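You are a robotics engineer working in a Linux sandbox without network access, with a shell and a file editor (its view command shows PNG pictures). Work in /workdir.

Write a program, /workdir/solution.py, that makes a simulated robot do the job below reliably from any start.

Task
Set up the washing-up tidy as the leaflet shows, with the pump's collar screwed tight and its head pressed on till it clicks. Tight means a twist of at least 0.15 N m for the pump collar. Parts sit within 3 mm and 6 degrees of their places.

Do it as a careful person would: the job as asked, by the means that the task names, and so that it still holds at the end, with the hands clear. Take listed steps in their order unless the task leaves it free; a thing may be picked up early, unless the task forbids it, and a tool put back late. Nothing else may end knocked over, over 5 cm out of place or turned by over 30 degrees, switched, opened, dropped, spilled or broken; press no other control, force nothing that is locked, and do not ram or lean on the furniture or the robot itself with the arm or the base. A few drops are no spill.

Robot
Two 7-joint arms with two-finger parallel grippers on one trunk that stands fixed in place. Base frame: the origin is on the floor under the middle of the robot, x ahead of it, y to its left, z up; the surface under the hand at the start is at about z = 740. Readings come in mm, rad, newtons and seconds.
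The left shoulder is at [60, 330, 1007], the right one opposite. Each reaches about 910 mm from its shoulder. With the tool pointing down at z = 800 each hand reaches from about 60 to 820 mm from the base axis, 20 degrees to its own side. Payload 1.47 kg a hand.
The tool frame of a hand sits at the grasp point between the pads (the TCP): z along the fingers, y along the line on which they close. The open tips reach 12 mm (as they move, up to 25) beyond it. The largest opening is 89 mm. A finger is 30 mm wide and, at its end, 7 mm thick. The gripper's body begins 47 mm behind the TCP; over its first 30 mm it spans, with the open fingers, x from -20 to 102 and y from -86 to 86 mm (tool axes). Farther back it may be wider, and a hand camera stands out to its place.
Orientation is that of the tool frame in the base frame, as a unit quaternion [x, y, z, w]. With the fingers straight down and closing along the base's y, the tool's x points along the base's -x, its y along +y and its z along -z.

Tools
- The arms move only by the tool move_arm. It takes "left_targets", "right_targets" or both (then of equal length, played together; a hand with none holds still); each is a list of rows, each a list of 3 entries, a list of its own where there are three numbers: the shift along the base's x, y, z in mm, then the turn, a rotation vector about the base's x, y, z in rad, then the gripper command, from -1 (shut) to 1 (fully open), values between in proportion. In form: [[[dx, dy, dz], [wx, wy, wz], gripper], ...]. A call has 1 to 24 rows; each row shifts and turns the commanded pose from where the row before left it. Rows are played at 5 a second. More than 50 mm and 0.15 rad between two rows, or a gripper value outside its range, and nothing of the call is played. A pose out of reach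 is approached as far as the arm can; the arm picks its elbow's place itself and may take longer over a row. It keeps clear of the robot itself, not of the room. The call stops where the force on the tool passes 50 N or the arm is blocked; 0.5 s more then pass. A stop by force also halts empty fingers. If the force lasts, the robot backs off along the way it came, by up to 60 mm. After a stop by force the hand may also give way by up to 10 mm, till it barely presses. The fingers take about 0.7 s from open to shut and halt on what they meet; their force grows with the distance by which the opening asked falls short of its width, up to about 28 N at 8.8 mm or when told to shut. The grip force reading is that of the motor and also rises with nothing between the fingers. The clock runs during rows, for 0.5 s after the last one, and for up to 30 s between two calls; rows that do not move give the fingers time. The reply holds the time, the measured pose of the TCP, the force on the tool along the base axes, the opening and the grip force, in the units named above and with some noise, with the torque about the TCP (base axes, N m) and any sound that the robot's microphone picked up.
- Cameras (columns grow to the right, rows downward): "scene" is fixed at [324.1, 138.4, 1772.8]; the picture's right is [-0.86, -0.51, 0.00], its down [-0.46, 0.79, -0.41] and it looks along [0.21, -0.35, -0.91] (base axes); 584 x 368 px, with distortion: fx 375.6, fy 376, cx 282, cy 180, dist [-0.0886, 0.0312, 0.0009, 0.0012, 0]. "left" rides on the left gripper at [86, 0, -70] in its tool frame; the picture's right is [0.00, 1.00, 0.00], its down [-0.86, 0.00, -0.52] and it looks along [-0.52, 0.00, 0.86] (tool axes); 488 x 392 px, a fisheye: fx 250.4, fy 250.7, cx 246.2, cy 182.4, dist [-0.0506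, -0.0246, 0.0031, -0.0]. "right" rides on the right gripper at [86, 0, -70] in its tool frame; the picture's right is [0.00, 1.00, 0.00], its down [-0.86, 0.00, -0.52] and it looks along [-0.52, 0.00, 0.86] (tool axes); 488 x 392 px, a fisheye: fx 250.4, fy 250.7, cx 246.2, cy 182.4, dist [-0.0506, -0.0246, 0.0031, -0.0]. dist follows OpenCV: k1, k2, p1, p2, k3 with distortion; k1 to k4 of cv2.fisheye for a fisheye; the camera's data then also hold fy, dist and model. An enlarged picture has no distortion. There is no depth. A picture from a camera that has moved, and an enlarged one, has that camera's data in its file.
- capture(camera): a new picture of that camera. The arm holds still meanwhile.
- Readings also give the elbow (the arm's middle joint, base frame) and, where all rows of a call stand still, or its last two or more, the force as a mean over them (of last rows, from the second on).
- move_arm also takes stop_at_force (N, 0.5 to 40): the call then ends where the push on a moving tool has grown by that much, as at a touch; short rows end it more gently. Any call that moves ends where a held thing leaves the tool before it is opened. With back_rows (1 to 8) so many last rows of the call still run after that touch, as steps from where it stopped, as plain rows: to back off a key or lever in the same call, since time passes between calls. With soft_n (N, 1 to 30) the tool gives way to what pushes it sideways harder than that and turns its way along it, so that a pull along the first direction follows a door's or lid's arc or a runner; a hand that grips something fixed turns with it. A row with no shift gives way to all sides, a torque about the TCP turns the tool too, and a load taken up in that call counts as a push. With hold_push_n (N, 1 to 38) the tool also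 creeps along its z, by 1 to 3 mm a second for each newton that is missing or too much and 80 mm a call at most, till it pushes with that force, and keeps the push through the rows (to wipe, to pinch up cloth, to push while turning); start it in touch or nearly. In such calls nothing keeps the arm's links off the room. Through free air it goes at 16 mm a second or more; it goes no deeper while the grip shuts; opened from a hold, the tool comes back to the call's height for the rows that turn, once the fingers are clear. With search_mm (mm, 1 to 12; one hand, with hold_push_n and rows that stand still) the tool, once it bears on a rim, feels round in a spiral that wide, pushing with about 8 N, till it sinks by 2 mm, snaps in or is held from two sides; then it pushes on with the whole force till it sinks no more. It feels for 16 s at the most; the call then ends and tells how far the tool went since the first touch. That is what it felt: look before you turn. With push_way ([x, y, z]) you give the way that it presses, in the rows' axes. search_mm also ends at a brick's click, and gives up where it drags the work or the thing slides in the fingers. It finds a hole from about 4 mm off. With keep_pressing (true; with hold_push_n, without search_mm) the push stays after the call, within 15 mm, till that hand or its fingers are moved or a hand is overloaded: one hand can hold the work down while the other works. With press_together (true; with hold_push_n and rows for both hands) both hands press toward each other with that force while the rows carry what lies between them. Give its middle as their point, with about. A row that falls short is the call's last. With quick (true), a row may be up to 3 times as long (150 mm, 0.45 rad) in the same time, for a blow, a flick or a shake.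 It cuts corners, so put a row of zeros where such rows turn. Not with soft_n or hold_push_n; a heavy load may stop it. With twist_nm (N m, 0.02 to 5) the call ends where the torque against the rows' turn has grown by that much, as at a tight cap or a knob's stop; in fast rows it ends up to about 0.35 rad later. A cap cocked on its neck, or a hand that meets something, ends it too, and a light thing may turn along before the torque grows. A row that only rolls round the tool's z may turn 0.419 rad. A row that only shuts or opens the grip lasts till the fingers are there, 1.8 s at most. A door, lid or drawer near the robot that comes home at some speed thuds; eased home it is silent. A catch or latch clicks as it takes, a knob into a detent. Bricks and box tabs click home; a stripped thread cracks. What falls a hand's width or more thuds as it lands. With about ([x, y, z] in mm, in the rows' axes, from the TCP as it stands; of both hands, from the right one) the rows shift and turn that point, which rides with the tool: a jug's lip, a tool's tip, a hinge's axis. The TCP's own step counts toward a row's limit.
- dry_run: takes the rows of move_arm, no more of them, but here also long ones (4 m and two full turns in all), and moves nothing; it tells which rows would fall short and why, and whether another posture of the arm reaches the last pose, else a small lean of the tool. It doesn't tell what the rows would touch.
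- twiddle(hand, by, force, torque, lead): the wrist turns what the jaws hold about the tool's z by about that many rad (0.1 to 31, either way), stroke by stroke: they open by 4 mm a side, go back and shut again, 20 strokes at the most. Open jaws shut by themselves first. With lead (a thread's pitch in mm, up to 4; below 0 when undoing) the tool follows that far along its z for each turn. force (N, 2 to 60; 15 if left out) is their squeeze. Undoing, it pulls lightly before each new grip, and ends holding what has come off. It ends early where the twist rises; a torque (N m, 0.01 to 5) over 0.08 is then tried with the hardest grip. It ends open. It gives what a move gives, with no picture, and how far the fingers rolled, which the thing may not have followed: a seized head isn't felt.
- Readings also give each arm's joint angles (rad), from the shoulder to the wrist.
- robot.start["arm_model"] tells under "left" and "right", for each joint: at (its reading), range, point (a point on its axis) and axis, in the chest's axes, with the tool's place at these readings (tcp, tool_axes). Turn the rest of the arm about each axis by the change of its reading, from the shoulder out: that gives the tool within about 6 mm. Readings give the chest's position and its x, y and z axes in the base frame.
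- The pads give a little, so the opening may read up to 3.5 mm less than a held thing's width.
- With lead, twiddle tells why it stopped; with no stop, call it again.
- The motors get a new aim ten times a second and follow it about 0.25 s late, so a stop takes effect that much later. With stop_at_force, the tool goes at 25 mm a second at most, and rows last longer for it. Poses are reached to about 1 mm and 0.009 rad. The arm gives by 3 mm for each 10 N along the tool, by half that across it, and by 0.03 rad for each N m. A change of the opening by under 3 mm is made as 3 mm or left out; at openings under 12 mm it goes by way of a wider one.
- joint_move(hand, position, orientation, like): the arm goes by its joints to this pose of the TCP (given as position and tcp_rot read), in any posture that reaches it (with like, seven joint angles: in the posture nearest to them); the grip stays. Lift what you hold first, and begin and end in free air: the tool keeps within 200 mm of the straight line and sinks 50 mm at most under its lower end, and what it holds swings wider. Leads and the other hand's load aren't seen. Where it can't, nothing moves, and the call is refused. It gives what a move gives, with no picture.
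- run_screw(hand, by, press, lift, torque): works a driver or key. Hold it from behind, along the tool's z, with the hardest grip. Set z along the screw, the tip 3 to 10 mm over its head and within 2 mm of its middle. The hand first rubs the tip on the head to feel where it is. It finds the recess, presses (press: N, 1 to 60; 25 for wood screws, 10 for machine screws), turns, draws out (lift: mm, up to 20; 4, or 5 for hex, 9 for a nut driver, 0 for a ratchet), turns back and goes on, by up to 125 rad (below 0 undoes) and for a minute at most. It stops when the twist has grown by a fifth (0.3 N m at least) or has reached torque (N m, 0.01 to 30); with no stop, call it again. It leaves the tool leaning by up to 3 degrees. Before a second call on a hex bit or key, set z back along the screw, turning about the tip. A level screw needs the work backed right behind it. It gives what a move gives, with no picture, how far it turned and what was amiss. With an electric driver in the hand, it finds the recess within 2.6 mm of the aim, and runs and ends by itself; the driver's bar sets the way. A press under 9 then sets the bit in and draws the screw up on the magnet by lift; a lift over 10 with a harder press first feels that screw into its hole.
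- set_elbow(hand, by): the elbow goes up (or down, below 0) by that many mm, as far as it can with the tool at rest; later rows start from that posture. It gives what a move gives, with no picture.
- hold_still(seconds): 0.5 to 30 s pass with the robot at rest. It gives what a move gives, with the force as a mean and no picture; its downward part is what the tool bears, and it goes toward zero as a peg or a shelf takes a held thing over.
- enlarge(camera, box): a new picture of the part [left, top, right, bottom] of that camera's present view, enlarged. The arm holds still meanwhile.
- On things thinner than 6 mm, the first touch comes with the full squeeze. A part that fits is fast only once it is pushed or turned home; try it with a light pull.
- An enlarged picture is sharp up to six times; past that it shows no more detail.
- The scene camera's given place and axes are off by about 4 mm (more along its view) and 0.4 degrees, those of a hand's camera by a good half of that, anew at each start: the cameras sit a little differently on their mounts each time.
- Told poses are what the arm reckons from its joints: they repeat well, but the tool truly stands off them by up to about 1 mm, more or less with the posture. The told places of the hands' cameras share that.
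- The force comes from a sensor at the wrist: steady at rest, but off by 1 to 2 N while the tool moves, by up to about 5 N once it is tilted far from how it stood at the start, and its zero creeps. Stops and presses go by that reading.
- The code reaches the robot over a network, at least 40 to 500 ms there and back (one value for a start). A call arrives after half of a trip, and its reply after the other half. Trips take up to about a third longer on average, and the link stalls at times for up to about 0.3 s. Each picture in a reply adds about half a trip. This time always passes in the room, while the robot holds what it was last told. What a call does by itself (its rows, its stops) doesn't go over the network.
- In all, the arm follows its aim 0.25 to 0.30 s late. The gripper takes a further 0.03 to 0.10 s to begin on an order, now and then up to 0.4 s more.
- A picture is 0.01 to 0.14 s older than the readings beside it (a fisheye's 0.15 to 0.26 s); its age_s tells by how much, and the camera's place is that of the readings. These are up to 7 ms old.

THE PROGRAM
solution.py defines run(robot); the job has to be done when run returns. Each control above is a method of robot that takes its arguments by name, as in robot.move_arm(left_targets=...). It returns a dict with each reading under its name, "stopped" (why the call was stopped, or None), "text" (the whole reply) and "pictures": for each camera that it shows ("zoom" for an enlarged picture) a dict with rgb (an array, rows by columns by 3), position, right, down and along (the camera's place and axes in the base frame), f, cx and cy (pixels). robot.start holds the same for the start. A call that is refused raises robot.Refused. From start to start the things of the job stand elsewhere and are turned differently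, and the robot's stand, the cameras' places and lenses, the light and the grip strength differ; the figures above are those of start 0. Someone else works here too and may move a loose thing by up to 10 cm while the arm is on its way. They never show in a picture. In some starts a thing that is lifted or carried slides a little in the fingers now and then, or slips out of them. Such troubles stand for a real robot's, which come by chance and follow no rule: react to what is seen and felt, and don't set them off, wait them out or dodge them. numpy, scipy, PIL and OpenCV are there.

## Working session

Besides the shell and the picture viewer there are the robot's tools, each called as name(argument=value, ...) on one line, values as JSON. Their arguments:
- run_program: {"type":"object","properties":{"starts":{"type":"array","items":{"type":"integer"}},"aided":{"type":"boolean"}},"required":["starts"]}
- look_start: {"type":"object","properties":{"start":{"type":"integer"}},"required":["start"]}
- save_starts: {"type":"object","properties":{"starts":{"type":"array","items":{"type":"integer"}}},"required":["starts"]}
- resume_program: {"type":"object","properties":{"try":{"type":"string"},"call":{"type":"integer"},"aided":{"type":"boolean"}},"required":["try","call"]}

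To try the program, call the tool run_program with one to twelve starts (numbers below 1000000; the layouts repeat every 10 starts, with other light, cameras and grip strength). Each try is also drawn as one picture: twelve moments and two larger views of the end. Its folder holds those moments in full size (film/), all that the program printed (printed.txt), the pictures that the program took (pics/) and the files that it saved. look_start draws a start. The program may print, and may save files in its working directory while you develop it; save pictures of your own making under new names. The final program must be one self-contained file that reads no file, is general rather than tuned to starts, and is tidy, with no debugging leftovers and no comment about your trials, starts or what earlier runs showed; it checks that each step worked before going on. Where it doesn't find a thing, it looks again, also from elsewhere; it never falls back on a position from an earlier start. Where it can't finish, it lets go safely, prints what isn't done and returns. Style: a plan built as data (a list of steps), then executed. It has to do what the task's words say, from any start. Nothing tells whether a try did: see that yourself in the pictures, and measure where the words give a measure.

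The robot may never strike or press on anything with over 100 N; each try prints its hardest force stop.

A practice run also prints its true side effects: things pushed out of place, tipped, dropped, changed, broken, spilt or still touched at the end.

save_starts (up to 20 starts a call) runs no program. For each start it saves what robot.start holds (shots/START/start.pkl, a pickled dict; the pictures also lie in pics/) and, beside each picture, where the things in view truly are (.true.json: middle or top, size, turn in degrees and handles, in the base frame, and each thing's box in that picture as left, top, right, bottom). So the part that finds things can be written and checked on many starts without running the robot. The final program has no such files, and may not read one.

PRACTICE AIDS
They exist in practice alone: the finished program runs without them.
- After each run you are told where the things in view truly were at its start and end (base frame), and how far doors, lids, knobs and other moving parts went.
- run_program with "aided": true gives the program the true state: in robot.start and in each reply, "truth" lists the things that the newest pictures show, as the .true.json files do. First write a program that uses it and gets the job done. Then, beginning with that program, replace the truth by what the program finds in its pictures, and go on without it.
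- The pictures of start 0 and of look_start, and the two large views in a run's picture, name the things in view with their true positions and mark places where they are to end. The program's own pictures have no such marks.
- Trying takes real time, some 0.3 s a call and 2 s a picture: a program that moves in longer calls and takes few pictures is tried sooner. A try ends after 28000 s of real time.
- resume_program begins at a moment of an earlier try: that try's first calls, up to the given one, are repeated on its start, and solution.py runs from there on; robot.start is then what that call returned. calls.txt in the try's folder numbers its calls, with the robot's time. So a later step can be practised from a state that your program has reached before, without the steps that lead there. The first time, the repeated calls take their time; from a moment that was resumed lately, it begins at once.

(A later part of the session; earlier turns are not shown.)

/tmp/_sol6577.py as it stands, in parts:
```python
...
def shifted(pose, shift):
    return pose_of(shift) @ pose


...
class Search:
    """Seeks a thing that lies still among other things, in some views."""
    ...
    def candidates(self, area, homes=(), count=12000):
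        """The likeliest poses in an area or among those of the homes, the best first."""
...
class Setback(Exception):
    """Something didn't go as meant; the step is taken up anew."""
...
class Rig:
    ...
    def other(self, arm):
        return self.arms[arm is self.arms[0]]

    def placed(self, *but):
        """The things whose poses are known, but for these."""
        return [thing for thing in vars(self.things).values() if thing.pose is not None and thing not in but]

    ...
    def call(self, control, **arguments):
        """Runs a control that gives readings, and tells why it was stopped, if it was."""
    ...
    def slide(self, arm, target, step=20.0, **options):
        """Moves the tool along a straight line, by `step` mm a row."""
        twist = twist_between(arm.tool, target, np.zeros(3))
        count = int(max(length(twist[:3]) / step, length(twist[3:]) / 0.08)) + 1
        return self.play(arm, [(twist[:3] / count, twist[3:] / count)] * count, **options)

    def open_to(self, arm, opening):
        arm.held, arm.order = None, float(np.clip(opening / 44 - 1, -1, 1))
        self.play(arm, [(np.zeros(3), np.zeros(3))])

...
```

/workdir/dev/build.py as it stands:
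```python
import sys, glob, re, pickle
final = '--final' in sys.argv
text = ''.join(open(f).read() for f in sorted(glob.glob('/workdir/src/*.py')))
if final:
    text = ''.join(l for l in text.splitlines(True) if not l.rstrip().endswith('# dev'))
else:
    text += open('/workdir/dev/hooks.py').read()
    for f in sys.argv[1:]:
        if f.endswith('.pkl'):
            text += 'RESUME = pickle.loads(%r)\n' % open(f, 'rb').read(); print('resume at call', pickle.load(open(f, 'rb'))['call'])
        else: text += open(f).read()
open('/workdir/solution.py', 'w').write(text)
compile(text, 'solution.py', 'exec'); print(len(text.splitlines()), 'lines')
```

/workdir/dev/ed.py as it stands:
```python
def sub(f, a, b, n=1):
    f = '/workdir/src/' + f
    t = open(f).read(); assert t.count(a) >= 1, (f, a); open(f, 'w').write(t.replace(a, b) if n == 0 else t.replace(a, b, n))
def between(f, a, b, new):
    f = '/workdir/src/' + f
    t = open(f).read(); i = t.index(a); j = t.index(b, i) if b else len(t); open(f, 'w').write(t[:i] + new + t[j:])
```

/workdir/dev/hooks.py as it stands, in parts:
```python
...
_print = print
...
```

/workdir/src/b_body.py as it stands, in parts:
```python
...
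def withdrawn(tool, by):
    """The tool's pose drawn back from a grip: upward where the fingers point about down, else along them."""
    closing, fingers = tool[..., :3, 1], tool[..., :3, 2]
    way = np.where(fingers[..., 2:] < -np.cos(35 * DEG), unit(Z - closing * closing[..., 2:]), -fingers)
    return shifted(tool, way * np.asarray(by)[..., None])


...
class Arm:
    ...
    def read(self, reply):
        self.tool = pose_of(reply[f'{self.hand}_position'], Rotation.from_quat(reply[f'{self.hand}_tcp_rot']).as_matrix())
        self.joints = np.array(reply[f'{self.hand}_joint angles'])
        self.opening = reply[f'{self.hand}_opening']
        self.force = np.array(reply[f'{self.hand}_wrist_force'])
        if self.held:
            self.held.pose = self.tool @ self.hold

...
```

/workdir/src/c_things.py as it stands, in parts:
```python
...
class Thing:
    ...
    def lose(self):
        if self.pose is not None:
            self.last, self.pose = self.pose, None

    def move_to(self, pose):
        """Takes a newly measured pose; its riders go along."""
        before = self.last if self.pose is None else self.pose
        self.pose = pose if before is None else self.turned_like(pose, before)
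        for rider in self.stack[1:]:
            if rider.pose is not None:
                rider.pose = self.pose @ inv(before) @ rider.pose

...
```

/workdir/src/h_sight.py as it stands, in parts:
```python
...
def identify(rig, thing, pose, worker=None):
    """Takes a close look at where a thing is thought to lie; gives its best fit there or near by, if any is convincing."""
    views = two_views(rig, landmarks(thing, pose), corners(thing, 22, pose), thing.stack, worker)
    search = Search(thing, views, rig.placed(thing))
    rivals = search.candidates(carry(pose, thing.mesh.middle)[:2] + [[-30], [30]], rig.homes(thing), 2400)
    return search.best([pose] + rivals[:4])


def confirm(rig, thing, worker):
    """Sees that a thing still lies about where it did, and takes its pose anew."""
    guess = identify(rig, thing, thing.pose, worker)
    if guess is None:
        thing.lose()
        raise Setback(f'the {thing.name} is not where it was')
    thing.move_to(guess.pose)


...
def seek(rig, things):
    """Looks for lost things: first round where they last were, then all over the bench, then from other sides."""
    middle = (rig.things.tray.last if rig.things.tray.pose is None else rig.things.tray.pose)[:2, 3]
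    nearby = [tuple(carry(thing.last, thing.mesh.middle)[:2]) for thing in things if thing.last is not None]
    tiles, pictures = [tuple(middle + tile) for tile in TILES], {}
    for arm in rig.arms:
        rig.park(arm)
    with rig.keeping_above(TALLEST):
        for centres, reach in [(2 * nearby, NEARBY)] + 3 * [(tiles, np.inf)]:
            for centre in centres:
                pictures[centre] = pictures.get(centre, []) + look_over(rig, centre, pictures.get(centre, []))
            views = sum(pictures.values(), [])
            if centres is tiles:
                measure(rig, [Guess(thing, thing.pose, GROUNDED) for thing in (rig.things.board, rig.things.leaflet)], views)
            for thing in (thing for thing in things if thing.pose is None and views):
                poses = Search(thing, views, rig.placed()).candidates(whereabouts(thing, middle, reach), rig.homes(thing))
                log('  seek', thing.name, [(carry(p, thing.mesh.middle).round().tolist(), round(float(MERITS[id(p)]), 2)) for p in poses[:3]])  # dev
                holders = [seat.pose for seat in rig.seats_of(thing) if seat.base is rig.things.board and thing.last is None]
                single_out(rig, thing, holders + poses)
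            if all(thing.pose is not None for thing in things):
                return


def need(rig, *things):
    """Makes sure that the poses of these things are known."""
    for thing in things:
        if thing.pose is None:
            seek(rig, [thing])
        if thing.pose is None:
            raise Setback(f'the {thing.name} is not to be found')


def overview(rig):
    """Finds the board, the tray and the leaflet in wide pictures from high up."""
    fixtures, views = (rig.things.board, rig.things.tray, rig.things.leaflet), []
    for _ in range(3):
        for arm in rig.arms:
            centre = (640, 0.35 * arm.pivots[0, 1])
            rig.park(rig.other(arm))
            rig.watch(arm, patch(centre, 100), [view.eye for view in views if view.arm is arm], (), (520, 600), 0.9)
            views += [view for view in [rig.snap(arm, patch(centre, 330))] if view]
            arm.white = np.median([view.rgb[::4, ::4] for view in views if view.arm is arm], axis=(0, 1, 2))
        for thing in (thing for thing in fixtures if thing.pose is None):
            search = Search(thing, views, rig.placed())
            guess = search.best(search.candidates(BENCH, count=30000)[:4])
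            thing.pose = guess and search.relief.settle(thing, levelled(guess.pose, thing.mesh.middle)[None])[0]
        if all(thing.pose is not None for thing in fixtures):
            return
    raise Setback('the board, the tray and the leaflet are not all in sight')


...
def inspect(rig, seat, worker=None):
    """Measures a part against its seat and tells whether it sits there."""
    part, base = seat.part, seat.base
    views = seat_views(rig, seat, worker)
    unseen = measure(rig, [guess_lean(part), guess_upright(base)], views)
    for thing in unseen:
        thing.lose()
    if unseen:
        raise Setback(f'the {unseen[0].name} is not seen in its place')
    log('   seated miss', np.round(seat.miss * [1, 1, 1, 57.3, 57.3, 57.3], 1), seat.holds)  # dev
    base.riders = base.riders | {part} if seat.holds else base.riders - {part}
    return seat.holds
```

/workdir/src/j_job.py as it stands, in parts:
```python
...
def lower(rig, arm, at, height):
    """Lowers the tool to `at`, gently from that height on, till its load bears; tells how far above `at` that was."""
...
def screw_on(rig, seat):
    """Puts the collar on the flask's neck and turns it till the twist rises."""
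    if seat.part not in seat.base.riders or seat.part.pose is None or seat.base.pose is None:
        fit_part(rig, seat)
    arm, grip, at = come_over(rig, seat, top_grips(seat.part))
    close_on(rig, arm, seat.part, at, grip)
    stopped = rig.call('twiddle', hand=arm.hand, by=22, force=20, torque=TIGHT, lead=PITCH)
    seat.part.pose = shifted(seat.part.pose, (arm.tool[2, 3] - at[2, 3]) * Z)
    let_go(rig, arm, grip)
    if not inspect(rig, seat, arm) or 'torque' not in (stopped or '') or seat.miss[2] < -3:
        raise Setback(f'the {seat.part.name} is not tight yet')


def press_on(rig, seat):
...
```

run_program(starts=[40,41,42,43,44,45,46,47,48,49])

```text
start 40: the program ran to its end; ended at 664 s after 375 calls; force stops 0; side effects: none; picture: runs/029_start40/film.png
truly, at the start (base frame, mm): sponge cradle middle [460.0, -304.0, 771.0], turned 124.0 degrees; brush dish middle [616.0, -305.0, 763.0], turned -90.0 degrees; palm brush middle [766.0, -261.0, 773.0], turned -93.0 degrees; square flask middle [546.0, 151.0, 810.0], turned -166.0 degrees; pump barrel middle [651.0, 95.0, 823.0], turned -90.0 degrees; cloth rail middle [704.0, -100.0, 823.0], turned -90.0 degrees; pump collar middle [803.0, -93.0, 749.0], turned -58.0 degrees; pump head middle [748.0, 75.0, 751.0], turned -24.0 degrees; tidy tray middle [561.0, -90.0, 762.0], turned -90.0 degrees; tidy parts board middle [586.0, -90.0, 767.0], turned -90.0 degrees
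truly, at the end (base frame, mm): sponge cradle middle [549.0, -90.0, 780.0], turned -90.0 degrees; brush dish middle [548.0, -172.0, 772.0], turned 140.0 degrees; palm brush middle [548.0, -171.0, 800.0], turned 3.0 degrees; square flask middle [561.0, -8.0, 819.0], turned 91.0 degrees; pump barrel middle [562.0, -8.0, 843.0], turned -136.0 degrees; cloth rail middle [598.0, -125.0, 828.0], turned 90.0 degrees; pump collar middle [561.0, -8.0, 876.0], turned -130.0 degrees; pump head middle [562.0, -26.0, 914.0], turned -90.0 degrees
The washing-up tidy is set up.

start 41: the program ran to its end; ended at 770 s after 393 calls; force stops 0; side effects: none; picture: runs/029_start41/film.png
truly, at the start (base frame, mm): sponge cradle middle [492.0, -235.0, 771.0], turned 97.0 degrees; brush dish middle [616.0, -205.0, 763.0], turned -90.0 degrees; palm brush middle [698.0, -176.0, 786.0], turned -84.0 degrees; square flask middle [585.0, 205.0, 810.0], turned -5.0 degrees; pump barrel middle [651.0, 195.0, 823.0], turned -90.0 degrees; cloth rail middle [704.0, 0.0, 823.0], turned -90.0 degrees; pump collar middle [742.0, 175.0, 749.0], turned 40.0 degrees; pump head middle [672.0, 29.0, 761.0], turned 88.0 degrees; tidy tray middle [561.0, 10.0, 762.0], turned -90.0 degrees; tidy parts board middle [586.0, 10.0, 767.0], turned -90.0 degrees
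truly, at the end (base frame, mm): sponge cradle middle [549.0, 10.0, 780.0], turned 90.0 degrees; brush dish middle [549.0, -72.0, 772.0], turned -121.0 degrees; palm brush middle [549.0, -72.0, 800.0], turned -27.0 degrees; square flask middle [561.0, 93.0, 819.0], turned 90.0 degrees; pump barrel middle [561.0, 93.0, 843.0], turned -119.0 degrees; cloth rail middle [598.0, -25.0, 828.0], turned -90.0 degrees; pump collar middle [561.0, 93.0, 876.0], turned 144.0 degrees; pump head middle [562.0, 75.0, 914.0], turned -90.0 degrees
The washing-up tidy is set up.

start 42: the program ran to its end; ended at 777 s after 408 calls; force stops 0; side effects: none; picture: runs/029_start42/film.png
truly, at the start (base frame, mm): sponge cradle middle [466.0, -341.0, 771.0], turned -111.0 degrees; brush dish middle [601.0, -260.0, 763.0], turned 168.0 degrees; palm brush middle [768.0, -261.0, 779.0], turned -13.0 degrees; square flask middle [561.0, 264.0, 766.0], turned -159.0 degrees; pump barrel middle [651.0, 95.0, 823.0], turned -90.0 degrees; cloth rail middle [704.0, -100.0, 823.0], turned -90.0 degrees; pump collar middle [688.0, -201.0, 759.0], turned 108.0 degrees; pump head middle [666.0, -62.0, 761.0], turned -90.0 degrees; tidy tray middle [561.0, -90.0, 762.0], turned -90.0 degrees; tidy parts board middle [586.0, -90.0, 767.0], turned -90.0 degrees
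truly, at the end (base frame, mm): sponge cradle middle [549.0, -90.0, 780.0], turned -90.0 degrees; brush dish middle [548.0, -172.0, 772.0], turned -111.0 degrees; palm brush middle [548.0, -172.0, 800.0], turned 113.0 degrees; square flask middle [561.0, -8.0, 819.0], turned 1.0 degrees; pump barrel middle [562.0, -7.0, 843.0], turned -72.0 degrees; cloth rail middle [598.0, -125.0, 828.0], turned 90.0 degrees; pump collar middle [561.0, -8.0, 876.0], turned 49.0 degrees; pump head middle [562.0, -25.0, 914.0], turned -90.0 degrees
press the pump head on till it clicks: the pump head is not where it was
The washing-up tidy is set up.

start 43: the program ran to its end; ended at 773 s after 438 calls; force stops 0; side effects: none; picture: runs/029_start43/film.png
truly, at the start (base frame, mm): sponge cradle middle [427.0, -84.0, 766.0], turned -132.0 degrees; brush dish middle [643.0, -241.0, 763.0], turned 75.0 degrees; palm brush middle [716.0, -176.0, 786.0], turned -117.0 degrees; square flask middle [541.0, 160.0, 810.0], turned -84.0 degrees; pump barrel middle [651.0, 145.0, 823.0], turned -90.0 degrees; cloth rail middle [704.0, -50.0, 823.0], turned -90.0 degrees; pump collar middle [709.0, 119.0, 759.0], turned 129.0 degrees; pump head middle [793.0, 23.0, 751.0], turned -173.0 degrees; tidy tray middle [561.0, -40.0, 762.0], turned -90.0 degrees; tidy parts board middle [586.0, -40.0, 767.0], turned -90.0 degrees
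truly, at the end (base frame, mm): sponge cradle middle [548.0, -40.0, 780.0], turned 90.0 degrees; brush dish middle [548.0, -122.0, 772.0], turned 81.0 degrees; palm brush middle [548.0, -121.0, 800.0], turned -158.0 degrees; square flask middle [561.0, 41.0, 819.0], turned 90.0 degrees; pump barrel middle [562.0, 41.0, 843.0], turned 89.0 degrees; cloth rail middle [598.0, -74.0, 828.0], turned 90.0 degrees; pump collar middle [561.0, 41.0, 876.0], turned 7.0 degrees; pump head middle [562.0, 23.0, 913.0], turned -90.0 degrees
The washing-up tidy is set up.

start 44: the program ran to its end; ended at 1871 s after 1101 calls; force stops 0; side effects: none; picture: runs/029_start44/film.png
truly, at the start (base frame, mm): sponge cradle middle [538.0, -250.0, 771.0], turned -18.0 degrees; brush dish middle [773.0, 35.0, 753.0], turned 82.0 degrees; palm brush middle [645.0, -180.0, 786.0], turned -32.0 degrees; square flask middle [575.0, 270.0, 810.0], turned -65.0 degrees; pump barrel middle [651.0, 195.0, 823.0], turned -90.0 degrees; cloth rail middle [704.0, 0.0, 823.0], turned -90.0 degrees; pump collar middle [736.0, 138.0, 754.0], turned -104.0 degrees; pump head middle [657.0, 104.0, 761.0], turned -4.0 degrees; tidy tray middle [561.0, 10.0, 762.0], turned -90.0 degrees; tidy parts board middle [586.0, 10.0, 767.0], turned -90.0 degrees
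truly, at the end (base frame, mm): sponge cradle middle [548.0, 10.0, 780.0], turned 90.0 degrees; brush dish middle [549.0, -72.0, 772.0], turned -121.0 degrees; palm brush middle [549.0, -72.0, 800.0], turned -64.0 degrees; square flask middle [561.0, 92.0, 819.0], turned 1.0 degrees; pump barrel middle [561.0, 93.0, 843.0], turned 137.0 degrees; cloth rail middle [704.0, 0.0, 823.0], turned -90.0 degrees; pump collar middle [561.0, 92.0, 876.0], turned -80.0 degrees; pump head middle [561.0, 75.0, 914.0], turned -90.0 degrees
press the pump head on till it clicks: the pump barrel is not seen in its place
press the pump head on till it clicks: the pump barrel is not to be found
press the pump head on till it clicks: the pump barrel is not to be found
press the pump head on till it clicks: the pump barrel is not to be found
press the pump head on till it clicks: the pump barrel is not to be found
press the pump head on till it clicks: the pump barrel is not to be found
press the pump head on till it clicks: the pump barrel is not seen in its place
press the pump head on till it clicks: the pump barrel is not to be found
Not done: press the pump head on till it clicks; point the spout at the cradle; stand the cloth rail in its holes; check that all still sits; check the spout; draw the hands back

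start 45: the program ran to its end; ended at 977 s after 499 calls; force stops 0; side effects: none; picture: runs/029_start45/film.png
truly, at the start (base frame, mm): sponge cradle middle [481.0, -45.0, 767.0], turned -85.0 degrees; brush dish middle [666.0, -305.0, 763.0], turned -90.0 degrees; palm brush middle [745.0, -281.0, 786.0], turned -127.0 degrees; square flask middle [638.0, 88.0, 810.0], turned 23.0 degrees; pump barrel middle [701.0, 95.0, 823.0], turned -90.0 degrees; cloth rail middle [754.0, -100.0, 823.0], turned -90.0 degrees; pump collar middle [711.0, -160.0, 759.0], turned -88.0 degrees; pump head middle [876.0, -21.0, 751.0], turned -7.0 degrees; tidy tray middle [611.0, -90.0, 762.0], turned -90.0 degrees; tidy parts board middle [636.0, -90.0, 767.0], turned -90.0 degrees
truly, at the end (base frame, mm): sponge cradle middle [598.0, -89.0, 780.0], turned -90.0 degrees; brush dish middle [598.0, -171.0, 772.0], turned -50.0 degrees; palm brush middle [598.0, -171.0, 800.0], turned 173.0 degrees; square flask middle [612.0, -7.0, 819.0], turned -180.0 degrees; pump barrel middle [612.0, -7.0, 843.0], turned -159.0 degrees; cloth rail middle [648.0, -124.0, 828.0], turned -90.0 degrees; pump collar middle [612.0, -7.0, 876.0], turned 150.0 degrees; pump head middle [611.0, -24.0, 914.0], turned -92.0 degrees
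set the brush dish into the round pocket: the brush dish slipped out of the fingers
The washing-up tidy is set up.

start 46: the program ran to its end; ended at 908 s after 410 calls; force stops 0; side effects: none; picture: runs/029_start46/film.png
truly, at the start (base frame, mm): sponge cradle middle [479.0, -146.0, 771.0], turned -129.0 degrees; brush dish middle [616.0, -155.0, 763.0], turned -90.0 degrees; palm brush middle [689.0, -70.0, 786.0], turned -99.0 degrees; square flask middle [569.0, 290.0, 810.0], turned -84.0 degrees; pump barrel middle [651.0, 245.0, 823.0], turned -90.0 degrees; cloth rail middle [704.0, 50.0, 823.0], turned -90.0 degrees; pump collar middle [707.0, 265.0, 759.0], turned 93.0 degrees; pump head middle [789.0, 45.0, 751.0], turned 120.0 degrees; tidy tray middle [561.0, 60.0, 762.0], turned -90.0 degrees; tidy parts board middle [586.0, 60.0, 767.0], turned -90.0 degrees
truly, at the end (base frame, mm): sponge cradle middle [548.0, 60.0, 780.0], turned -90.0 degrees; brush dish middle [548.0, -21.0, 772.0], turned 100.0 degrees; palm brush middle [549.0, -21.0, 800.0], turned -25.0 degrees; square flask middle [561.0, 142.0, 819.0], turned -89.0 degrees; pump barrel middle [561.0, 143.0, 843.0], turned 122.0 degrees; cloth rail middle [600.0, 25.0, 828.0], turned -90.0 degrees; pump collar middle [561.0, 142.0, 876.0], turned -95.0 degrees; pump head middle [561.0, 125.0, 914.0], turned -91.0 degrees
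The washing-up tidy is set up.

start 47: the program ran to its end; ended at 1009 s after 450 calls; force stops 0; side effects: none; picture: runs/029_start47/film.png
truly, at the start (base frame, mm): sponge cradle middle [424.0, -158.0, 766.0], turned -159.0 degrees; brush dish middle [616.0, -255.0, 763.0], turned -90.0 degrees; palm brush middle [680.0, -238.0, 786.0], turned -85.0 degrees; square flask middle [625.0, 314.0, 766.0], turned 121.0 degrees; pump barrel middle [651.0, 145.0, 823.0], turned -90.0 degrees; cloth rail middle [704.0, -50.0, 823.0], turned -90.0 degrees; pump collar middle [789.0, 20.0, 749.0], turned -152.0 degrees; pump head middle [715.0, 156.0, 761.0], turned -70.0 degrees; tidy tray middle [561.0, -40.0, 762.0], turned -90.0 degrees; tidy parts board middle [586.0, -40.0, 767.0], turned -90.0 degrees
truly, at the end (base frame, mm): sponge cradle middle [549.0, -40.0, 780.0], turned 90.0 degrees; brush dish middle [549.0, -122.0, 772.0], turned -75.0 degrees; palm brush middle [549.0, -121.0, 800.0], turned -87.0 degrees; square flask middle [561.0, 42.0, 819.0], turned 91.0 degrees; pump barrel middle [561.0, 42.0, 843.0], turned -44.0 degrees; cloth rail middle [598.0, -75.0, 828.0], turned 90.0 degrees; pump collar middle [561.0, 42.0, 876.0], turned 53.0 degrees; pump head middle [561.0, 24.0, 914.0], turned -90.0 degrees
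stand the flask in the square pocket: the flask slipped out of the fingers
The washing-up tidy is set up.

start 48: the program ran to its end; ended at 894 s after 442 calls; force stops 0; side effects: none; picture: runs/029_start48/film.png
truly, at the start (base frame, mm): sponge cradle middle [489.0, -425.0, 766.0], turned -47.0 degrees; brush dish middle [718.0, -357.0, 763.0], turned 129.0 degrees; palm brush middle [765.0, -246.0, 778.0], turned -94.0 degrees; square flask middle [576.0, 22.0, 810.0], turned -85.0 degrees; pump barrel middle [651.0, 45.0, 823.0], turned -90.0 degrees; cloth rail middle [704.0, -150.0, 823.0], turned -90.0 degrees; pump collar middle [746.0, 65.0, 749.0], turned -171.0 degrees; pump head middle [663.0, -200.0, 761.0], turned 109.0 degrees; tidy tray middle [561.0, -140.0, 762.0], turned -90.0 degrees; tidy parts board middle [586.0, -140.0, 767.0], turned -90.0 degrees
truly, at the end (base frame, mm): sponge cradle middle [548.0, -140.0, 780.0], turned -90.0 degrees; brush dish middle [548.0, -222.0, 772.0], turned 26.0 degrees; palm brush middle [548.0, -223.0, 800.0], turned 13.0 degrees; square flask middle [561.0, -57.0, 819.0], turned -89.0 degrees; pump barrel middle [562.0, -58.0, 843.0], turned 34.0 degrees; cloth rail middle [596.0, -175.0, 828.0], turned -90.0 degrees; pump collar middle [561.0, -57.0, 876.0], turned 84.0 degrees; pump head middle [562.0, -75.0, 914.0], turned -90.0 degrees; tidy tray middle [561.0, -140.0, 762.0], turned -90.0 degrees; red tape gun middle [390.0, 594.0, 769.0], turned 10.0 degrees
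The washing-up tidy is set up.

start 49: the program ran to its end; ended at 861 s after 457 calls; force stops 0; side effects: none; picture: runs/029_start49/film.png
truly, at the start (base frame, mm): sponge cradle middle [444.0, 2.0, 770.0], turned -113.0 degrees; brush dish middle [616.0, -205.0, 763.0], turned -90.0 degrees; palm brush middle [671.0, -140.0, 786.0], turned -90.0 degrees; square flask middle [629.0, 370.0, 766.0], turned 75.0 degrees; pump barrel middle [651.0, 195.0, 823.0], turned -90.0 degrees; cloth rail middle [704.0, 0.0, 823.0], turned -90.0 degrees; pump collar middle [709.0, 212.0, 759.0], turned -3.0 degrees; pump head middle [666.0, 37.0, 761.0], turned -90.0 degrees; tidy tray middle [561.0, 10.0, 762.0], turned -90.0 degrees; tidy parts board middle [586.0, 10.0, 767.0], turned -90.0 degrees
truly, at the end (base frame, mm): sponge cradle middle [548.0, 11.0, 780.0], turned -90.0 degrees; brush dish middle [549.0, -71.0, 772.0], turned -82.0 degrees; palm brush middle [550.0, -71.0, 800.0], turned -13.0 degrees; square flask middle [561.0, 92.0, 819.0], turned 91.0 degrees; pump barrel middle [561.0, 92.0, 843.0], turned 144.0 degrees; cloth rail middle [598.0, -25.0, 828.0], turned -90.0 degrees; pump collar middle [561.0, 92.0, 876.0], turned -69.0 degrees; pump head middle [561.0, 74.0, 914.0], turned -90.0 degrees
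set the sponge cradle into the middle pocket: the sponge cradle is not where it was
The washing-up tidy is set up.
```

```bash
cd /workdir; for s in 46 48; do awk '/STEP 9/,0' runs/029_start$s/log.txt | grep -E "rail|miss|bears|gripped|tray" | cut -c1-140; done; awk '/STEP 6/,0' runs/029_start44/log.txt | cut -c1-150 | head -48
```

```text
STEP 9 stand the cloth rail in its holes call 334 t 747.5 cpu 131
  move cloth rail left cost 1.1 w 6 flaw 0.0 seat | tilt 15 az 0 cam 90 -> tilt 15 az 0 cam 90 at [598.  25. 759.] up [0. 0. 1.]
   [62] cloth rail mid [703.1  50.5 823.2] tilt 0.3 yaw -90.0 score 0.65 [0.71 0.62] share [0.71 0.73] moved 0.7 {t0 s0.65 g318 c0.75 | t0 s
   gripped 5.9 of 6.0 off [ 0.4 -0.1  0.5] force [-0.5  0.  -0.4]
   [63] cloth rail mid [703.   50.2 879. ] tilt 0.7 yaw -90.5 score 0.60 [0.69 0.51] share [0.77 0.57] moved 1.2 
  move cloth rail left cost 0.9 w 6 flaw 0.0 seat | tilt 15 az 1 cam 90 -> tilt 15 az -1 cam 90 at [598.  25. 759.] up [0. 0. 1.]
   [64] cloth rail mid [600.   24.6 851.1] tilt 1.2 yaw -90.0 score 0.60 [0.62 0.62] share [0.9  0.58] moved 1.7 
   [65] tray mid [560.8  60.5 761.3] tilt 0.0 yaw -90.3 score 0.55 [0.48 0.67] share [0.47 0.45] moved 0.5 
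   miss [ -2.7   2.2 -23.6   1.2   0.3  -0.4]
   [66] cloth rail mid [597.7  25.8 851.8] tilt 0.1 yaw -90.5 score 0.58 [0.6  0.57] share [0.91 0.56] moved 0.4 
   [67] tray mid [560.8  60.6 761.2] tilt 0.0 yaw -90.3 score 0.55 [0.49 0.65] share [0.47 0.45] moved 0.1 
   miss [ -0.1  -0.5 -24.3  -0.1  -0.    0.2]
   bears at [ 0.9 -0.3  0.8 -0.1 -0.1  0.4] force [-0.3 -0.1  0.2]
   [68] cloth rail mid [601.7  25.2 828.1] tilt 3.0 yaw -90.1 score 0.61 [0.61 0.62] share [0.91 0.84] moved 3.2 
   [69] tray mid [560.6  60.6 761.2] tilt 0.0 yaw -90.3 score 0.52 [0.5  0.59] share [0.49 0.38] moved 0.2 
   seated miss [-0.7  0.3 -0.7  0.1 -3.  -0.2] False
  move cloth rail right cost 0.0 w 6 flaw 0.0 seat | tilt 3 az -178 cam 90 -> tilt 0 az -45 cam 90 at [597.  25. 758.] up [0. 0. 1.]
   [70] cloth rail mid [600.4  27.  827.8] tilt 4.5 yaw 89.7 score 0.71 [0.63 0.8 ] share [0.85 0.96] moved 2.2 {t4 s0.71 g347 c0.72 | t3 s0
   gripped 5.9 of 6.0 off [-0.2 -0.1  0.6] force [-0.1 -0.2 -0.2]
   [71] cloth rail mid [601.1  27.  851. ] tilt 3.3 yaw 89.3 score 0.68 [0.69 0.72] share [0.8  0.46] moved 1.8 
  move cloth rail right cost 0.0 w 6 flaw 0.0 seat | tilt 5 az 171 cam 90 -> tilt 1 az 155 cam 90 at [597.  25. 758.] up [0. 0. 1.]
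   [72] cloth rail mid [599.9  26.8 853.3] tilt 0.5 yaw 90.0 score 0.69 [0.78 0.59] share [0.9 0.5] moved 3.3 
   [73] tray mid [562.1  63.  763.2] tilt 0.1 yaw -90.0 score 0.57 [0.58 0.6 ] share [0.29 0.47] moved 3.5 
   miss [ -1.3   1.4 -23.9   0.1   0.4  -0. ]
   bears at [ 0.4 -0.  -1.5  0.2 -0.1  0. ] force [0.3 0.  0.3]
   [74] cloth rail mid [601.2  27.8 828.1] tilt 1.8 yaw 90.1 score 0.77 [0.77 0.81] share [0.9  0.85] moved 1.6 
   [75] tray mid [561.8  62.9 762.8] tilt 0.0 yaw -89.9 score 0.56 [0.56 0.6 ] share [0.29 0.45] moved 0.5 
   seated miss [-0.1  0.   0.9 -0.  -1.8 -0.1] True
   [76] cloth rail mid [600.   26.1 829. ] tilt 1.8 yaw 89.9 score 0.70 [0.76 0.67] share [0.76 0.94] moved 2.3 
   [82] tray mid [561.6  61.5 762. ] tilt 0.1 yaw -90.0 score 0.53 [0.54 0.56] share [0.55 0.49] moved 1.6 
   final cloth rail [ 0.8  0.2 -0.9 -0.1 -1.8  0. ] True False
STEP 9 stand the cloth rail in its holes call 372 t 771.5 cpu 146
  move cloth rail right cost 0.0 w 6 flaw 0.0 seat | tilt 0 az -126 cam 90 -> tilt 0 az 135 cam -90 at [ 598. -174.  759.] up [0. 0. 1.]
   [64] cloth rail mid [ 702.5 -148.6  824.5] tilt 0.1 yaw 90.3 score 0.71 [0.67 0.77] share [0.8  0.94] moved 2.0 {t0 s0.67 g368 c0.81 | t0
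   gripped 5.9 of 6.0 off [-0.6 -0.2  1.1] force [0.7 0.4 0.5]
   [65] cloth rail mid [ 701.7 -148.8  877.4] tilt 0.8 yaw 90.7 score 0.57 [0.51 0.67] share [0.89 0.73] moved 2.7 
  move cloth rail right cost 0.0 w 6 flaw 0.0 seat | tilt 0 az 162 cam 90 -> tilt 1 az -170 cam 90 at [ 598. -174.  759.] up [0. 0. 1.]
   [66] cloth rail mid [ 598.8 -174.3  854.2] tilt 0.3 yaw 90.1 score 0.70 [0.72 0.7 ] share [0.86 0.7 ] moved 1.7 
   [67] tray mid [ 560.  -139.3  762.9] tilt 0.0 yaw -89.8 score 0.71 [0.77 0.73] share [0.19 0.39] moved 1.3 
   miss [ -1.5   0.4 -25.1   0.2  -0.2   0.2]
   bears at [ 1.  -0.1 -0.1  0.3  0.1 -0.2] force [ 0.8 -0.7  0.8]
   [68] cloth rail mid [ 600.8 -173.9  829.4] tilt 3.6 yaw 90.3 score 0.74 [0.75 0.76] share [0.89 0.92] moved 2.9 
   [69] tray mid [ 560.3 -139.   762.8] tilt 0.1 yaw -89.7 score 0.64 [0.72 0.64] share [0.24 0.34] moved 0.4 
   seated miss [ 0.9 -0.2 -0.5 -0.2 -3.5 -0.1] False
  move cloth rail right cost 0.0 w 6 flaw 0.0 seat | tilt 4 az 177 cam -90 -> tilt 0 az 0 cam -90 at [ 597. -174.  760.] up [0. 0. 1.]
   [70] cloth rail mid [ 601.8 -174.   828.4] tilt 3.8 yaw 90.2 score 0.74 [0.72 0.78] share [0.88 0.97] moved 1.3 {t4 s0.74 g418 c0.79 | t5
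   gripped 5.9 of 6.0 off [-0.7  0.4  0.5] force [ 0.6 -0.1  0.4]
   [71] cloth rail mid [ 602.3 -174.4  863.3] tilt 3.0 yaw 90.2 score 0.68 [0.7  0.69] share [0.88 0.55] moved 0.5 
  move cloth rail right cost 0.0 w 6 flaw 0.0 seat | tilt 4 az 178 cam -90 -> tilt 1 az 173 cam -90 at [ 597. -174.  760.] up [0. 0. 1.]
   [72] cloth rail mid [ 595.8 -173.3  852.9] tilt 0.6 yaw 90.6 score 0.71 [0.68 0.8 ] share [0.86 0.54] moved 1.0 
   [73] tray mid [ 560.6 -139.9  761.6] tilt 0.1 yaw -89.6 score 0.66 [0.67 0.69] share [0.18 0.55] moved 1.5 
   miss [  2.7  -1.6 -25.1  -0.3  -0.5  -0.3]
   [74] cloth rail mid [ 598.4 -174.8  851.7] tilt 0.2 yaw 90.6 score 0.72 [0.68 0.83] share [0.86 0.54] moved 0.3 
   [75] tray mid [ 560.8 -139.6  761.6] tilt 0.2 yaw -89.7 score 0.65 [0.73 0.66] share [0.19 0.53] moved 0.3 
   miss [ -0.5   0.2 -23.8  -0.1   0.1  -0.3]
   bears at [ 0.   0.   0.3 -0.2  0.1  0.4] force [0.9 0.2 0.9]
   [76] cloth rail mid [ 595.9 -174.8  828.3] tilt 2.0 yaw 90.2 score 0.67 [0.72 0.63] share [0.88 0.96] moved 2.0 
   [77] tray mid [ 561.  -139.9  761.3] tilt 0.0 yaw -89.8 score 0.56 [0.61 0.57] share [0.21 0.56] moved 0.4 
   seated miss [-0.2 -0.5 -0.8 -0.4  2.  -0. ] True
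   [78] cloth rail mid [ 596.8 -174.6  828.3] tilt 1.7 yaw 90.2 score 0.59 [0.74 0.44] share [0.91 0.89] moved 0.9 
   [84] tray mid [ 561.2 -140.4  761. ] tilt 0.2 yaw -89.9 score 0.60 [0.59 0.64] share [0.25 0.6 ] moved 0.6 
   final cloth rail [-0.6 -0.9 -1.1 -0.2  1.7 -0.1] True False
STEP 6 screw the collar on tight call 264 t 440.2 cpu 114
  move pump collar left cost 2.3 w 36 flaw 0.7 seat | tilt 4 az -18 cam -2 -> tilt 23 az -150 cam -150 at [563.  93. 868.] up [0. 0. 1.]
   [48] pump collar mid [736.8 137.8 754.1] tilt 18.0 yaw 83.6 score 0.62 [0.6  0.66] share [0.71 1.  ] moved 0.9 {t19 s0.60 g137 c0.90 | t17 s0.62 g1
   gripped 35.7 of 35.5 off [-0.4  0.3 -1.3] force [0.9 0.1 0.2]
   [49] pump collar mid [737.4 137.5 781.4] tilt 19.9 yaw 175.2 score 0.63 [0.63 0.64] share [0.73 0.93] moved 2.2 
  move pump collar left cost 2.0 w 36 flaw 0.7 seat | tilt 5 az -18 cam -2 -> tilt 25 az -154 cam -149 at [563.  93. 868.] up [0. 0. 1.]
   [50] pump collar mid [566.5  94.7 930.3] tilt 4.4 yaw 31.0 score 0.70 [0.68 0.75] share [0.83 0.86] moved 3.4 
   [51] pump barrel mid [564.8  93.8 842.8] tilt 0.0 yaw 58.9 score 0.68 [0.69 0.75] share [0.45 0.19] moved 2.6 
   miss [ -1.   -1.  -55.   -0.2  -4.4  -0. ]
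   [52] pump collar mid [564.6  94.1 929.7] tilt 0.4 yaw 28.1 score 0.69 [0.63 0.76] share [0.83 0.86] moved 0.3 
   [53] pump barrel mid [564.7  93.7 842.9] tilt 0.0 yaw 58.5 score 0.65 [0.68 0.68] share [0.43 0.17] moved 0.2 
   miss [  0.1  -0.4 -54.3   0.4  -0.1   0. ]
   ! call 295 t 493 move_arm 6 stopped in row 15 (left hand): the force on the tool changed by as much as was asked; the commanded pose now lies on th
   bears at [-0.8 -0.4  8.  -0.1  0.   0.1] force [-1.1  0.   0.9]
   [54] pump collar mid [563.1  93.3 883.1] tilt 1.3 yaw 25.9 score 0.70 [0.73 0.69] share [0.77 0.83] moved 0.8 
   [55] pump barrel mid [564.1  93.8 843.3] tilt 0.0 yaw 60.4 score 0.74 [0.71 0.82] share [0.17 0.35] moved 0.8 
   seated miss [ 1.   0.3 -7.3 -1.2  0.3  0. ] True
   [56] pump collar mid [563.5  93.5 883.3] tilt 0.2 yaw 32.0 score 0.60 [0.62 0.61] share [0.72 0.7 ] moved 0.5 
   [57] pump barrel mid [564.1  93.7 843.9] tilt 0.0 yaw 59.8 score 0.73 [0.66 0.82] share [0.11 0.3 ] moved 0.6 
   seated miss [ 0.6  0.2 -7.  -0.2 -0.1  0. ] True
   gripped 36.0 of 35.5 off [-0.2  0.1  0.2] force [ 0.8 -0.6 -0.2]
   ! call 311 t 584 twiddle  the twist at the wrist rose to the torque asked for   fingers rolled: 15.813 strokes: 7
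   [58] pump collar mid [561.9  93.2 875.8] tilt 2.4 yaw 26.3 score 0.61 [0.62 0.62] share [0.57 0.69] moved 3.6 
   [59] pump barrel mid [561.5  92.8 845. ] tilt 0.0 yaw 59.9 score 0.60 [0.54 0.68] share [0.15 0.34] moved 3.0 
   seated miss [-0.6 -0.   1.7  2.   1.2 -0. ] True
STEP 7 press the pump head on till it clicks call 317 t 590.7 cpu 130
  move pump head left cost 0.8 w 24 flaw 0.0 seat | tilt 7 az -169 cam 11 -> tilt 8 az 105 cam -75 at [561.  93. 905.] up [0. 0. 1.]
   [60] pump head mid [658.4 103.7 761.3] tilt 0.0 yaw -4.0 score 0.77 [0.81 0.75] share [0.92 1.  ] moved 0.7 {t0 s0.75 g202 c0.61 | t0 s0.75 g202 c0
   gripped 23.1 of 23.5 off [-0.3 -0.3  0.3] force [ 0.1 -0.2  0.1]
   [61] pump head mid [658.7 103.1 787.6] tilt 0.6 yaw -4.2 score 0.73 [0.75 0.76] share [0.34 0.78] moved 1.4 
  move pump head left cost 0.2 w 24 flaw 0.0 seat | tilt 8 az -168 cam 11 -> tilt 7 az 102 cam -75 at [561.  93. 905.] up [0. 0. 1.]
   [62] pump head mid [562.4  75.3 935.3] tilt 0.1 yaw -89.6 score 0.74 [0.7  0.81] share [0.62 0.77] moved 1.2 
   [63] pump barrel mid [561.6  92.4 845.3] tilt 0.0 yaw 59.6 score 0.68 [0.81 0.63] share [0.25 0.29] moved 0.6 
   miss [ -0.7  -0.4 -19.5  -0.1   0.1  -0.4]
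   bears at [-0.2 -0.3  5.4  0.1  0.  -0.2] force [ 0.3 -0.6  0.8]
   push [ 0.2 -0.1  0.1] [-1.3  0.7  4.2] 0
   push [-0.2 -0.1  0. ] [-0.3  0.7  7.7] 0
   push [ 0.6 -0.2 -0.8] [-2.3  1.  11.3] 0
   push [ 0.4 -0.2 -1.5] [-2.3  1.  13.8] 0
   ! call 349 t 642 move_arm   HEARD  snap
   push [ 0.3 -0.3 -5.7] [-0.7  0.4 11.8] 1
   ease [-0.8 -0.2 -5.5] [ 1.  -1.   3.5]
   ease [-1.   0.2 -5.4] [ 0.9 -1.   1.5]
   [64] pump head mid [561.2  74.4 914.9] tilt 0.7 yaw -90.5 score 0.88 [0.91 0.88] share [0.76 1.  ] moved 1.5 
   [65] BAD pump barrel mid [561.8  92.4 847.3] tilt 0.0 yaw 59.3 score 0.30 [0.36 0.26] share [0.31 0.21] moved 2.0 
>>> press the pump head on till it clicks: the pump barrel is not seen in its place
  seek pump barrel [([701.0, -42.0, 905.0], 0.19), ([707.0, -44.0, 896.0], 0.18), ([704.0, -62.0, 902.0], 0.16)]
   [66] BAD pump barrel mid [704.8 -41.8 900.6] tilt 84.5 yaw -91.2 score 0.19 [0.17 0.21] share [1. 1.] moved -1.0 {t84 s0.19 g-23 c0.77 | t85 s0.29 
```

```bash
cd /workdir; for d in runs/019_start2* runs/029_start4*; do echo -n "$d: "; awk '/STEP 9/,/STEP 10/' $d/log.txt | grep -E "seated miss|bears|move.*seat" | sed -E 's/force.*//; s/  +/ /g; s/ move cloth rail (.).* -> (.*) at .*/ \1 \2/' | tr '\n' '|' | cut -c1-260; echo; done; grep -n "^KEPT\|^SURE\|^PLAIN\|KEPT," src/*.py
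```

```text
runs/019_start20:  bears at [ 0.5 0. 0.5 0. -0.3 -0.2] | seated miss [ 0.4 -0.9 -0.5 -0.1 -0.1 0.2] True|

runs/019_start23:  bears at [ 0.4 0.9 0. -0.2 0. 0. ] | seated miss [-0.7 -0.2 0. 0.1 0.4 -0.1] True|

runs/019_start25:  bears at [ 0.8 0.3 0.4 -0.2 -0.2 -0.2] | seated miss [ 0. -0.3 -0.2 -0.1 -2.2 0.1] False| bears at [ 0.6 -0. 0.7 0.1 -0.5 -0.5] | seated miss [ 0.4 -0. -0.1 -0.1 -1.7 0. ] True|

runs/019_start26:  bears at [ 0.4 -0.2 0.1 0.2 0.2 0. ] | seated miss [-0. 0. -0. 0.1 -2.7 -0.1] False| bears at [ 0.5 -0. 0.4 0.3 -0.4 -0.2] | seated miss [ 0.7 0.1 -0.2 -0.2 -0.3 0.2] True|

runs/019_start27:  bears at [ 0.2 0.9 0.1 -0. -0.1 0.1] | seated miss [-0.1 -0.2 -0.4 0.1 2.6 -0.2] False| bears at [ 0. 0.2 0.2 0.2 -0.2 0.1] | seated miss [ 0.2 0.1 0.7 -0.1 -0.1 -0.1] True|

runs/029_start40:  r tilt 8 az -89 cam 91| r tilt 8 az -83 cam 91| bears at [-0.2 0.2 0.4 -0. -0.2 0.3] | seated miss [ 0.6 -0.3 -0.1 0.1 -0.2 -0.2] True|

runs/029_start41:  r tilt 15 az 0 cam 90| r tilt 15 az 2 cam 90| bears at [ 0.5 -0. -0.2 0.1 0.2 -0.1] | seated miss [ 0.1 -0.4 0.3 -0.2 -0.1 0.2] True|

runs/029_start42:  r tilt 8 az -90 cam -90| r tilt 7 az -88 cam -90| bears at [ 0.7 0.3 -0.1 -0.1 0.2 0. ] | seated miss [-0.9 -1.4 -0. -0.3 0.4 0.3] True|

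runs/029_start43:  r tilt 8 az -90 cam -90| r tilt 8 az -88 cam -90| bears at [-0.2 -0.2 -0. 0.4 -0.2 -0. ] | seated miss [ 0.6 -0.5 0.4 -0.2 1.6 0. ] False| r tilt 0 az -45 cam 90| r tilt 0 az 11 cam -90| bears at [ 0.3 0. -0.2 -0. -0.2 0.3] | seated miss [ 0.5 -0.6 0.4 -0.1 -

runs/029_start44: 
runs/029_start45:  r tilt 15 az -0 cam 90| r tilt 15 az -2 cam 90| bears at [ 0.7 0.8 3.2 -0.2 0.2 0.2] | seated miss [ 0.1 -1.8 -1.3 -0.2 0.2 -0.5] True|

runs/029_start46:  l tilt 15 az 0 cam 90| l tilt 15 az -1 cam 90| bears at [ 0.9 -0.3 0.8 -0.1 -0.1 0.4] | seated miss [-0.7 0.3 -0.7 0.1 -3. -0.2] False| r tilt 0 az -45 cam 90| r tilt 1 az 155 cam 90| bears at [ 0.4 -0. -1.5 0.2 -0.1 0. ] | seated miss [-0.1 0. 0.9 -0. -1.8 -

runs/029_start47:  r tilt 8 az -90 cam 90| r tilt 7 az -90 cam 91| bears at [-0.2 0.4 0.3 -0.1 -0.1 -0.1] | seated miss [ 0.3 0. -0.4 0.2 2. -0. ] False| r tilt 0 az 135 cam -90| r tilt 1 az 141 cam -90| bears at [ 0.6 0.1 0. 0. 0.1 -0.1] | seated miss [ 0.5 -0.5 0.2 0.1 -3.3 -

runs/029_start48:  r tilt 0 az 135 cam -90| r tilt 1 az -170 cam 90| bears at [ 1. -0.1 -0.1 0.3 0.1 -0.2] | seated miss [ 0.9 -0.2 -0.5 -0.2 -3.5 -0.1] False| r tilt 0 az 0 cam -90| r tilt 1 az 173 cam -90| bears at [ 0. 0. 0.3 -0.2 0.1 0.4] | seated miss [-0.2 -0.5 -0.8 -0.4 

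runs/029_start49:  r tilt 15 az -0 cam 90| r tilt 13 az 0 cam 91| bears at [ 0.2 1.5 0.7 -0.4 -0.1 0.2] | seated miss [ 0.8 -4.1 0.6 -0.1 -0.3 -0.5] False| l tilt 0 az 134 cam -91| l tilt 1 az -156 cam -90| bears at [ 0.6 -0.3 0.8 0. 0.3 -0.1] | seated miss [ 0.6 -0.8 -1.3 -0.2

src/d_vision.py:203:KEPT, SURE = 0.33, 0.42     # the scores from which a thing counts as still in its place, and as found anew
src/d_vision.py:204:PLAIN, CLEAR = 0.58, 0.8    # those from which no other place is tried for it, and no other fit
```

View /workdir/runs/029_start44/fits/065.jpg

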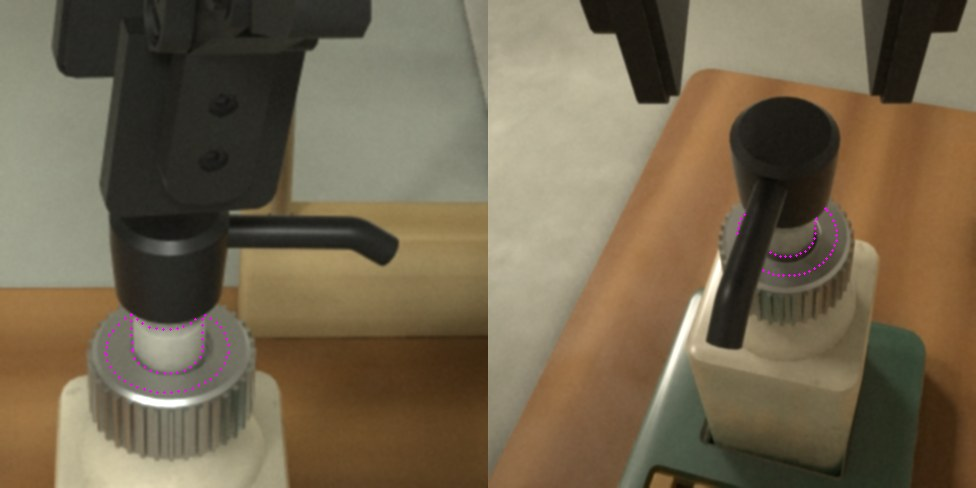

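```bash
cd /workdir; cat > /tmp/e.py <<'E'
exec(open('/workdir/dev/ed.py').read())
between('h_sight.py', 'def need(rig, *things):', 'def overview', '''def need(rig, *things):
    """Makes sure that the poses of these things are known; one that is built in is found by way of its base."""
    for thing in things:
        for seat in vars(rig.seats).values():
            if thing.pose is None and thing.riders and seat.part is thing and thing in seat.base.riders:
                need(rig, seat.frame, seat.base)
                confirm(rig, seat.base)
                thing.move_to(seat.pose)
        if thing.pose is None:
            seek(rig, [thing])
        if thing.pose is None:
            raise Setback(f'the {thing.name} is not to be found')


''')
sub('h_sight.py', 'def confirm(rig, thing, worker):', 'def confirm(rig, thing, worker=None):')
sub('h_sight.py', 'search = Search(thing, views, rig.placed(thing))', 'search = Search(thing, views, rig.placed(*thing.stack))')
sub('h_sight.py', 'poses = Search(thing, views, rig.placed()).candidates(', 'poses = Search(thing, views, rig.placed(*thing.stack)).candidates(')
sub('h_sight.py', '''    for thing in unseen:
        thing.lose()
    if unseen:
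        raise Setback(f'the {unseen[0].name} is not seen in its place')
''', '''    if part in unseen or (unseen and not seat.holds):
        for thing in unseen:
            thing.lose()
        raise Setback(f'the {unseen[0].name} is not seen in its place')
''')
sub('j_job.py', '''        raise Setback(f'the {seat.part.name} is not tight yet')
''', '''        raise Setback(f'the {seat.part.name} is not tight yet')
    seat.part.pose = seat.nearest
''')
E
python3 /tmp/e.py; cat > dev/x3.py <<'E'

def truth(rig, arm):
    rig.call('hold_still', seconds=0.7)
    r = rig.robot.capture(camera=rig.other(arm).hand)
    t = r['truth']; t = t if isinstance(t, list) else t.get('things', t)
    x = [e for e in t if 'rail' in str(e.get('name', e))][0]
    return x['middle'][0]
_let_go = let_go
def let_go(rig, arm, grip):
    home = arm.tool
    for k in range(12):
        out = [truth(rig, arm)]
        if k % 3 == 1:
            for o in (3, 5, 6.5, 8, 12, 17): rig.open_to(arm, o); out.append('o%.1f' % arm.opening)
        elif k % 3 == 2:
            rig.slide(arm, shifted(arm.tool, 2 * Z), 1); rig.open_to(arm, 17)
        else:
            rig.open_to(arm, 17)
        out.append(truth(rig, arm))
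        rig.slide(arm, withdrawn(arm.tool, 25), 5, stop_at_force=12)
        out.append(truth(rig, arm))
        _print(k, k % 3, out)
        rig.open_to(arm, 30); rig.slide(arm, shifted(home, 3 * Z), 5); rig.open_to(arm, 0)
        rig.slide(arm, shifted(home, 9 * Z), 3); lower(rig, arm, shifted(home, 3 * Z), 4); home = shifted(home, (arm.tool[2, 3] - home[2, 3] - 3) * Z)
    raise SystemExit
E
python3 dev/build.py dev/x3.py runs/029_start46/state9.pkl; head -c 600 shots/0/pics/*scene.true.json
```

```text
resume at call 334
2228 lines
{"time_s": 0.0, "things": [{"name": "sponge cradle", "centre": [460.0, -304.0, 771.0], "size": [82.0, 54.0, 42.0], "yaw": 124.0, "tilt": 0, "foot_top_z": [750.0, 792.0], "box": [311, 164, 332, 193]}, {"name": "brush dish", "centre": [616.0, -305.0, 763.0], "size": [54.0, 54.0, 26.0], "yaw": -90.0, "tilt": 0, "foot_top_z": [750.0, 776.0], "box": [267, 144, 286, 163]}, {"name": "palm brush", "centre": [766.0, -261.0, 773.0], "size": [42.0, 42.0, 72.0], "yaw": -93.0, "tilt": 67, "foot_top_z": [736.0, 810.0], "box": [215, 131, 241, 153]}, {"name": "square flask", "centre": [546.0, 151.0, 810.0], "
```

resume_program(try="029_start46", call=334, aided=true)

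```text
start 46: the program crashed; ended at 821 s after 34 calls; force stops 0; side effects: tidy rail is still touched; picture: runs/030_start46/film.png
truly, at the start (base frame, mm): sponge cradle middle [479.0, -146.0, 771.0], turned -129.0 degrees; brush dish middle [616.0, -155.0, 763.0], turned -90.0 degrees; palm brush middle [689.0, -70.0, 786.0], turned -99.0 degrees; square flask middle [569.0, 290.0, 810.0], turned -84.0 degrees; pump barrel middle [651.0, 245.0, 823.0], turned -90.0 degrees; cloth rail middle [704.0, 50.0, 823.0], turned -90.0 degrees; pump collar middle [707.0, 265.0, 759.0], turned 93.0 degrees; pump head middle [789.0, 45.0, 751.0], turned 120.0 degrees; tidy tray middle [561.0, 60.0, 762.0], turned -90.0 degrees; tidy parts board middle [586.0, 60.0, 767.0], turned -90.0 degrees
truly, at the end (base frame, mm): sponge cradle middle [548.0, 60.0, 780.0], turned -90.0 degrees; brush dish middle [548.0, -21.0, 772.0], turned 100.0 degrees; palm brush middle [549.0, -21.0, 800.0], turned -25.0 degrees; square flask middle [561.0, 142.0, 819.0], turned -89.0 degrees; pump barrel middle [561.0, 143.0, 843.0], turned 122.0 degrees; cloth rail middle [598.0, 25.0, 828.0], turned -90.0 degrees; pump collar middle [561.0, 142.0, 876.0], turned -95.0 degrees; pump head middle [561.0, 125.0, 914.0], turned -91.0 degrees; tidy tray middle [561.0, 60.0, 762.0], turned -90.0 degrees; tidy parts board middle [586.0, 60.0, 767.0], turned -90.0 degrees; tidy leaflet middle [861.0, -223.0, 873.0], turned -86.0 degrees
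Traceback (most recent call last):
  File "solution.py", line 2117, in run
    if not perform(rig, step):
           ~~~~~~~^^^^^^^^^^^
  File "solution.py", line 2102, in perform
    step.action(rig, *step.seats)
    ~~~~~~~~~~~^^^^^^^^^^^^^^^^^^
  File "solution.py", line 1966, in fit_part
    put_in(rig, seat, move)
    ~~~~~~^^^^^^^^^^^^^^^^^
  File "solution.py", line 1917, in put_in
    return let_go(rig, arm, move.grip)
  File "solution.py", line 2214, in let_go
    out = [truth(rig, arm)]
           ~~~~~^^^^^^^^^^
  File "solution.py", line 2209, in truth
    return x['middle'][0]
           ~^^^^^^^^^^
KeyError: 'middle'
```

```bash
cd /workdir; sed -i "s/return x\['middle'\]\[0\]/return (x['centre'][0], x['tilt'])/; s/raise SystemExit/raise KeyError/" dev/x3.py; python3 dev/build.py dev/x3.py runs/029_start46/state9.pkl
```

```text
resume at call 334
2228 lines
```

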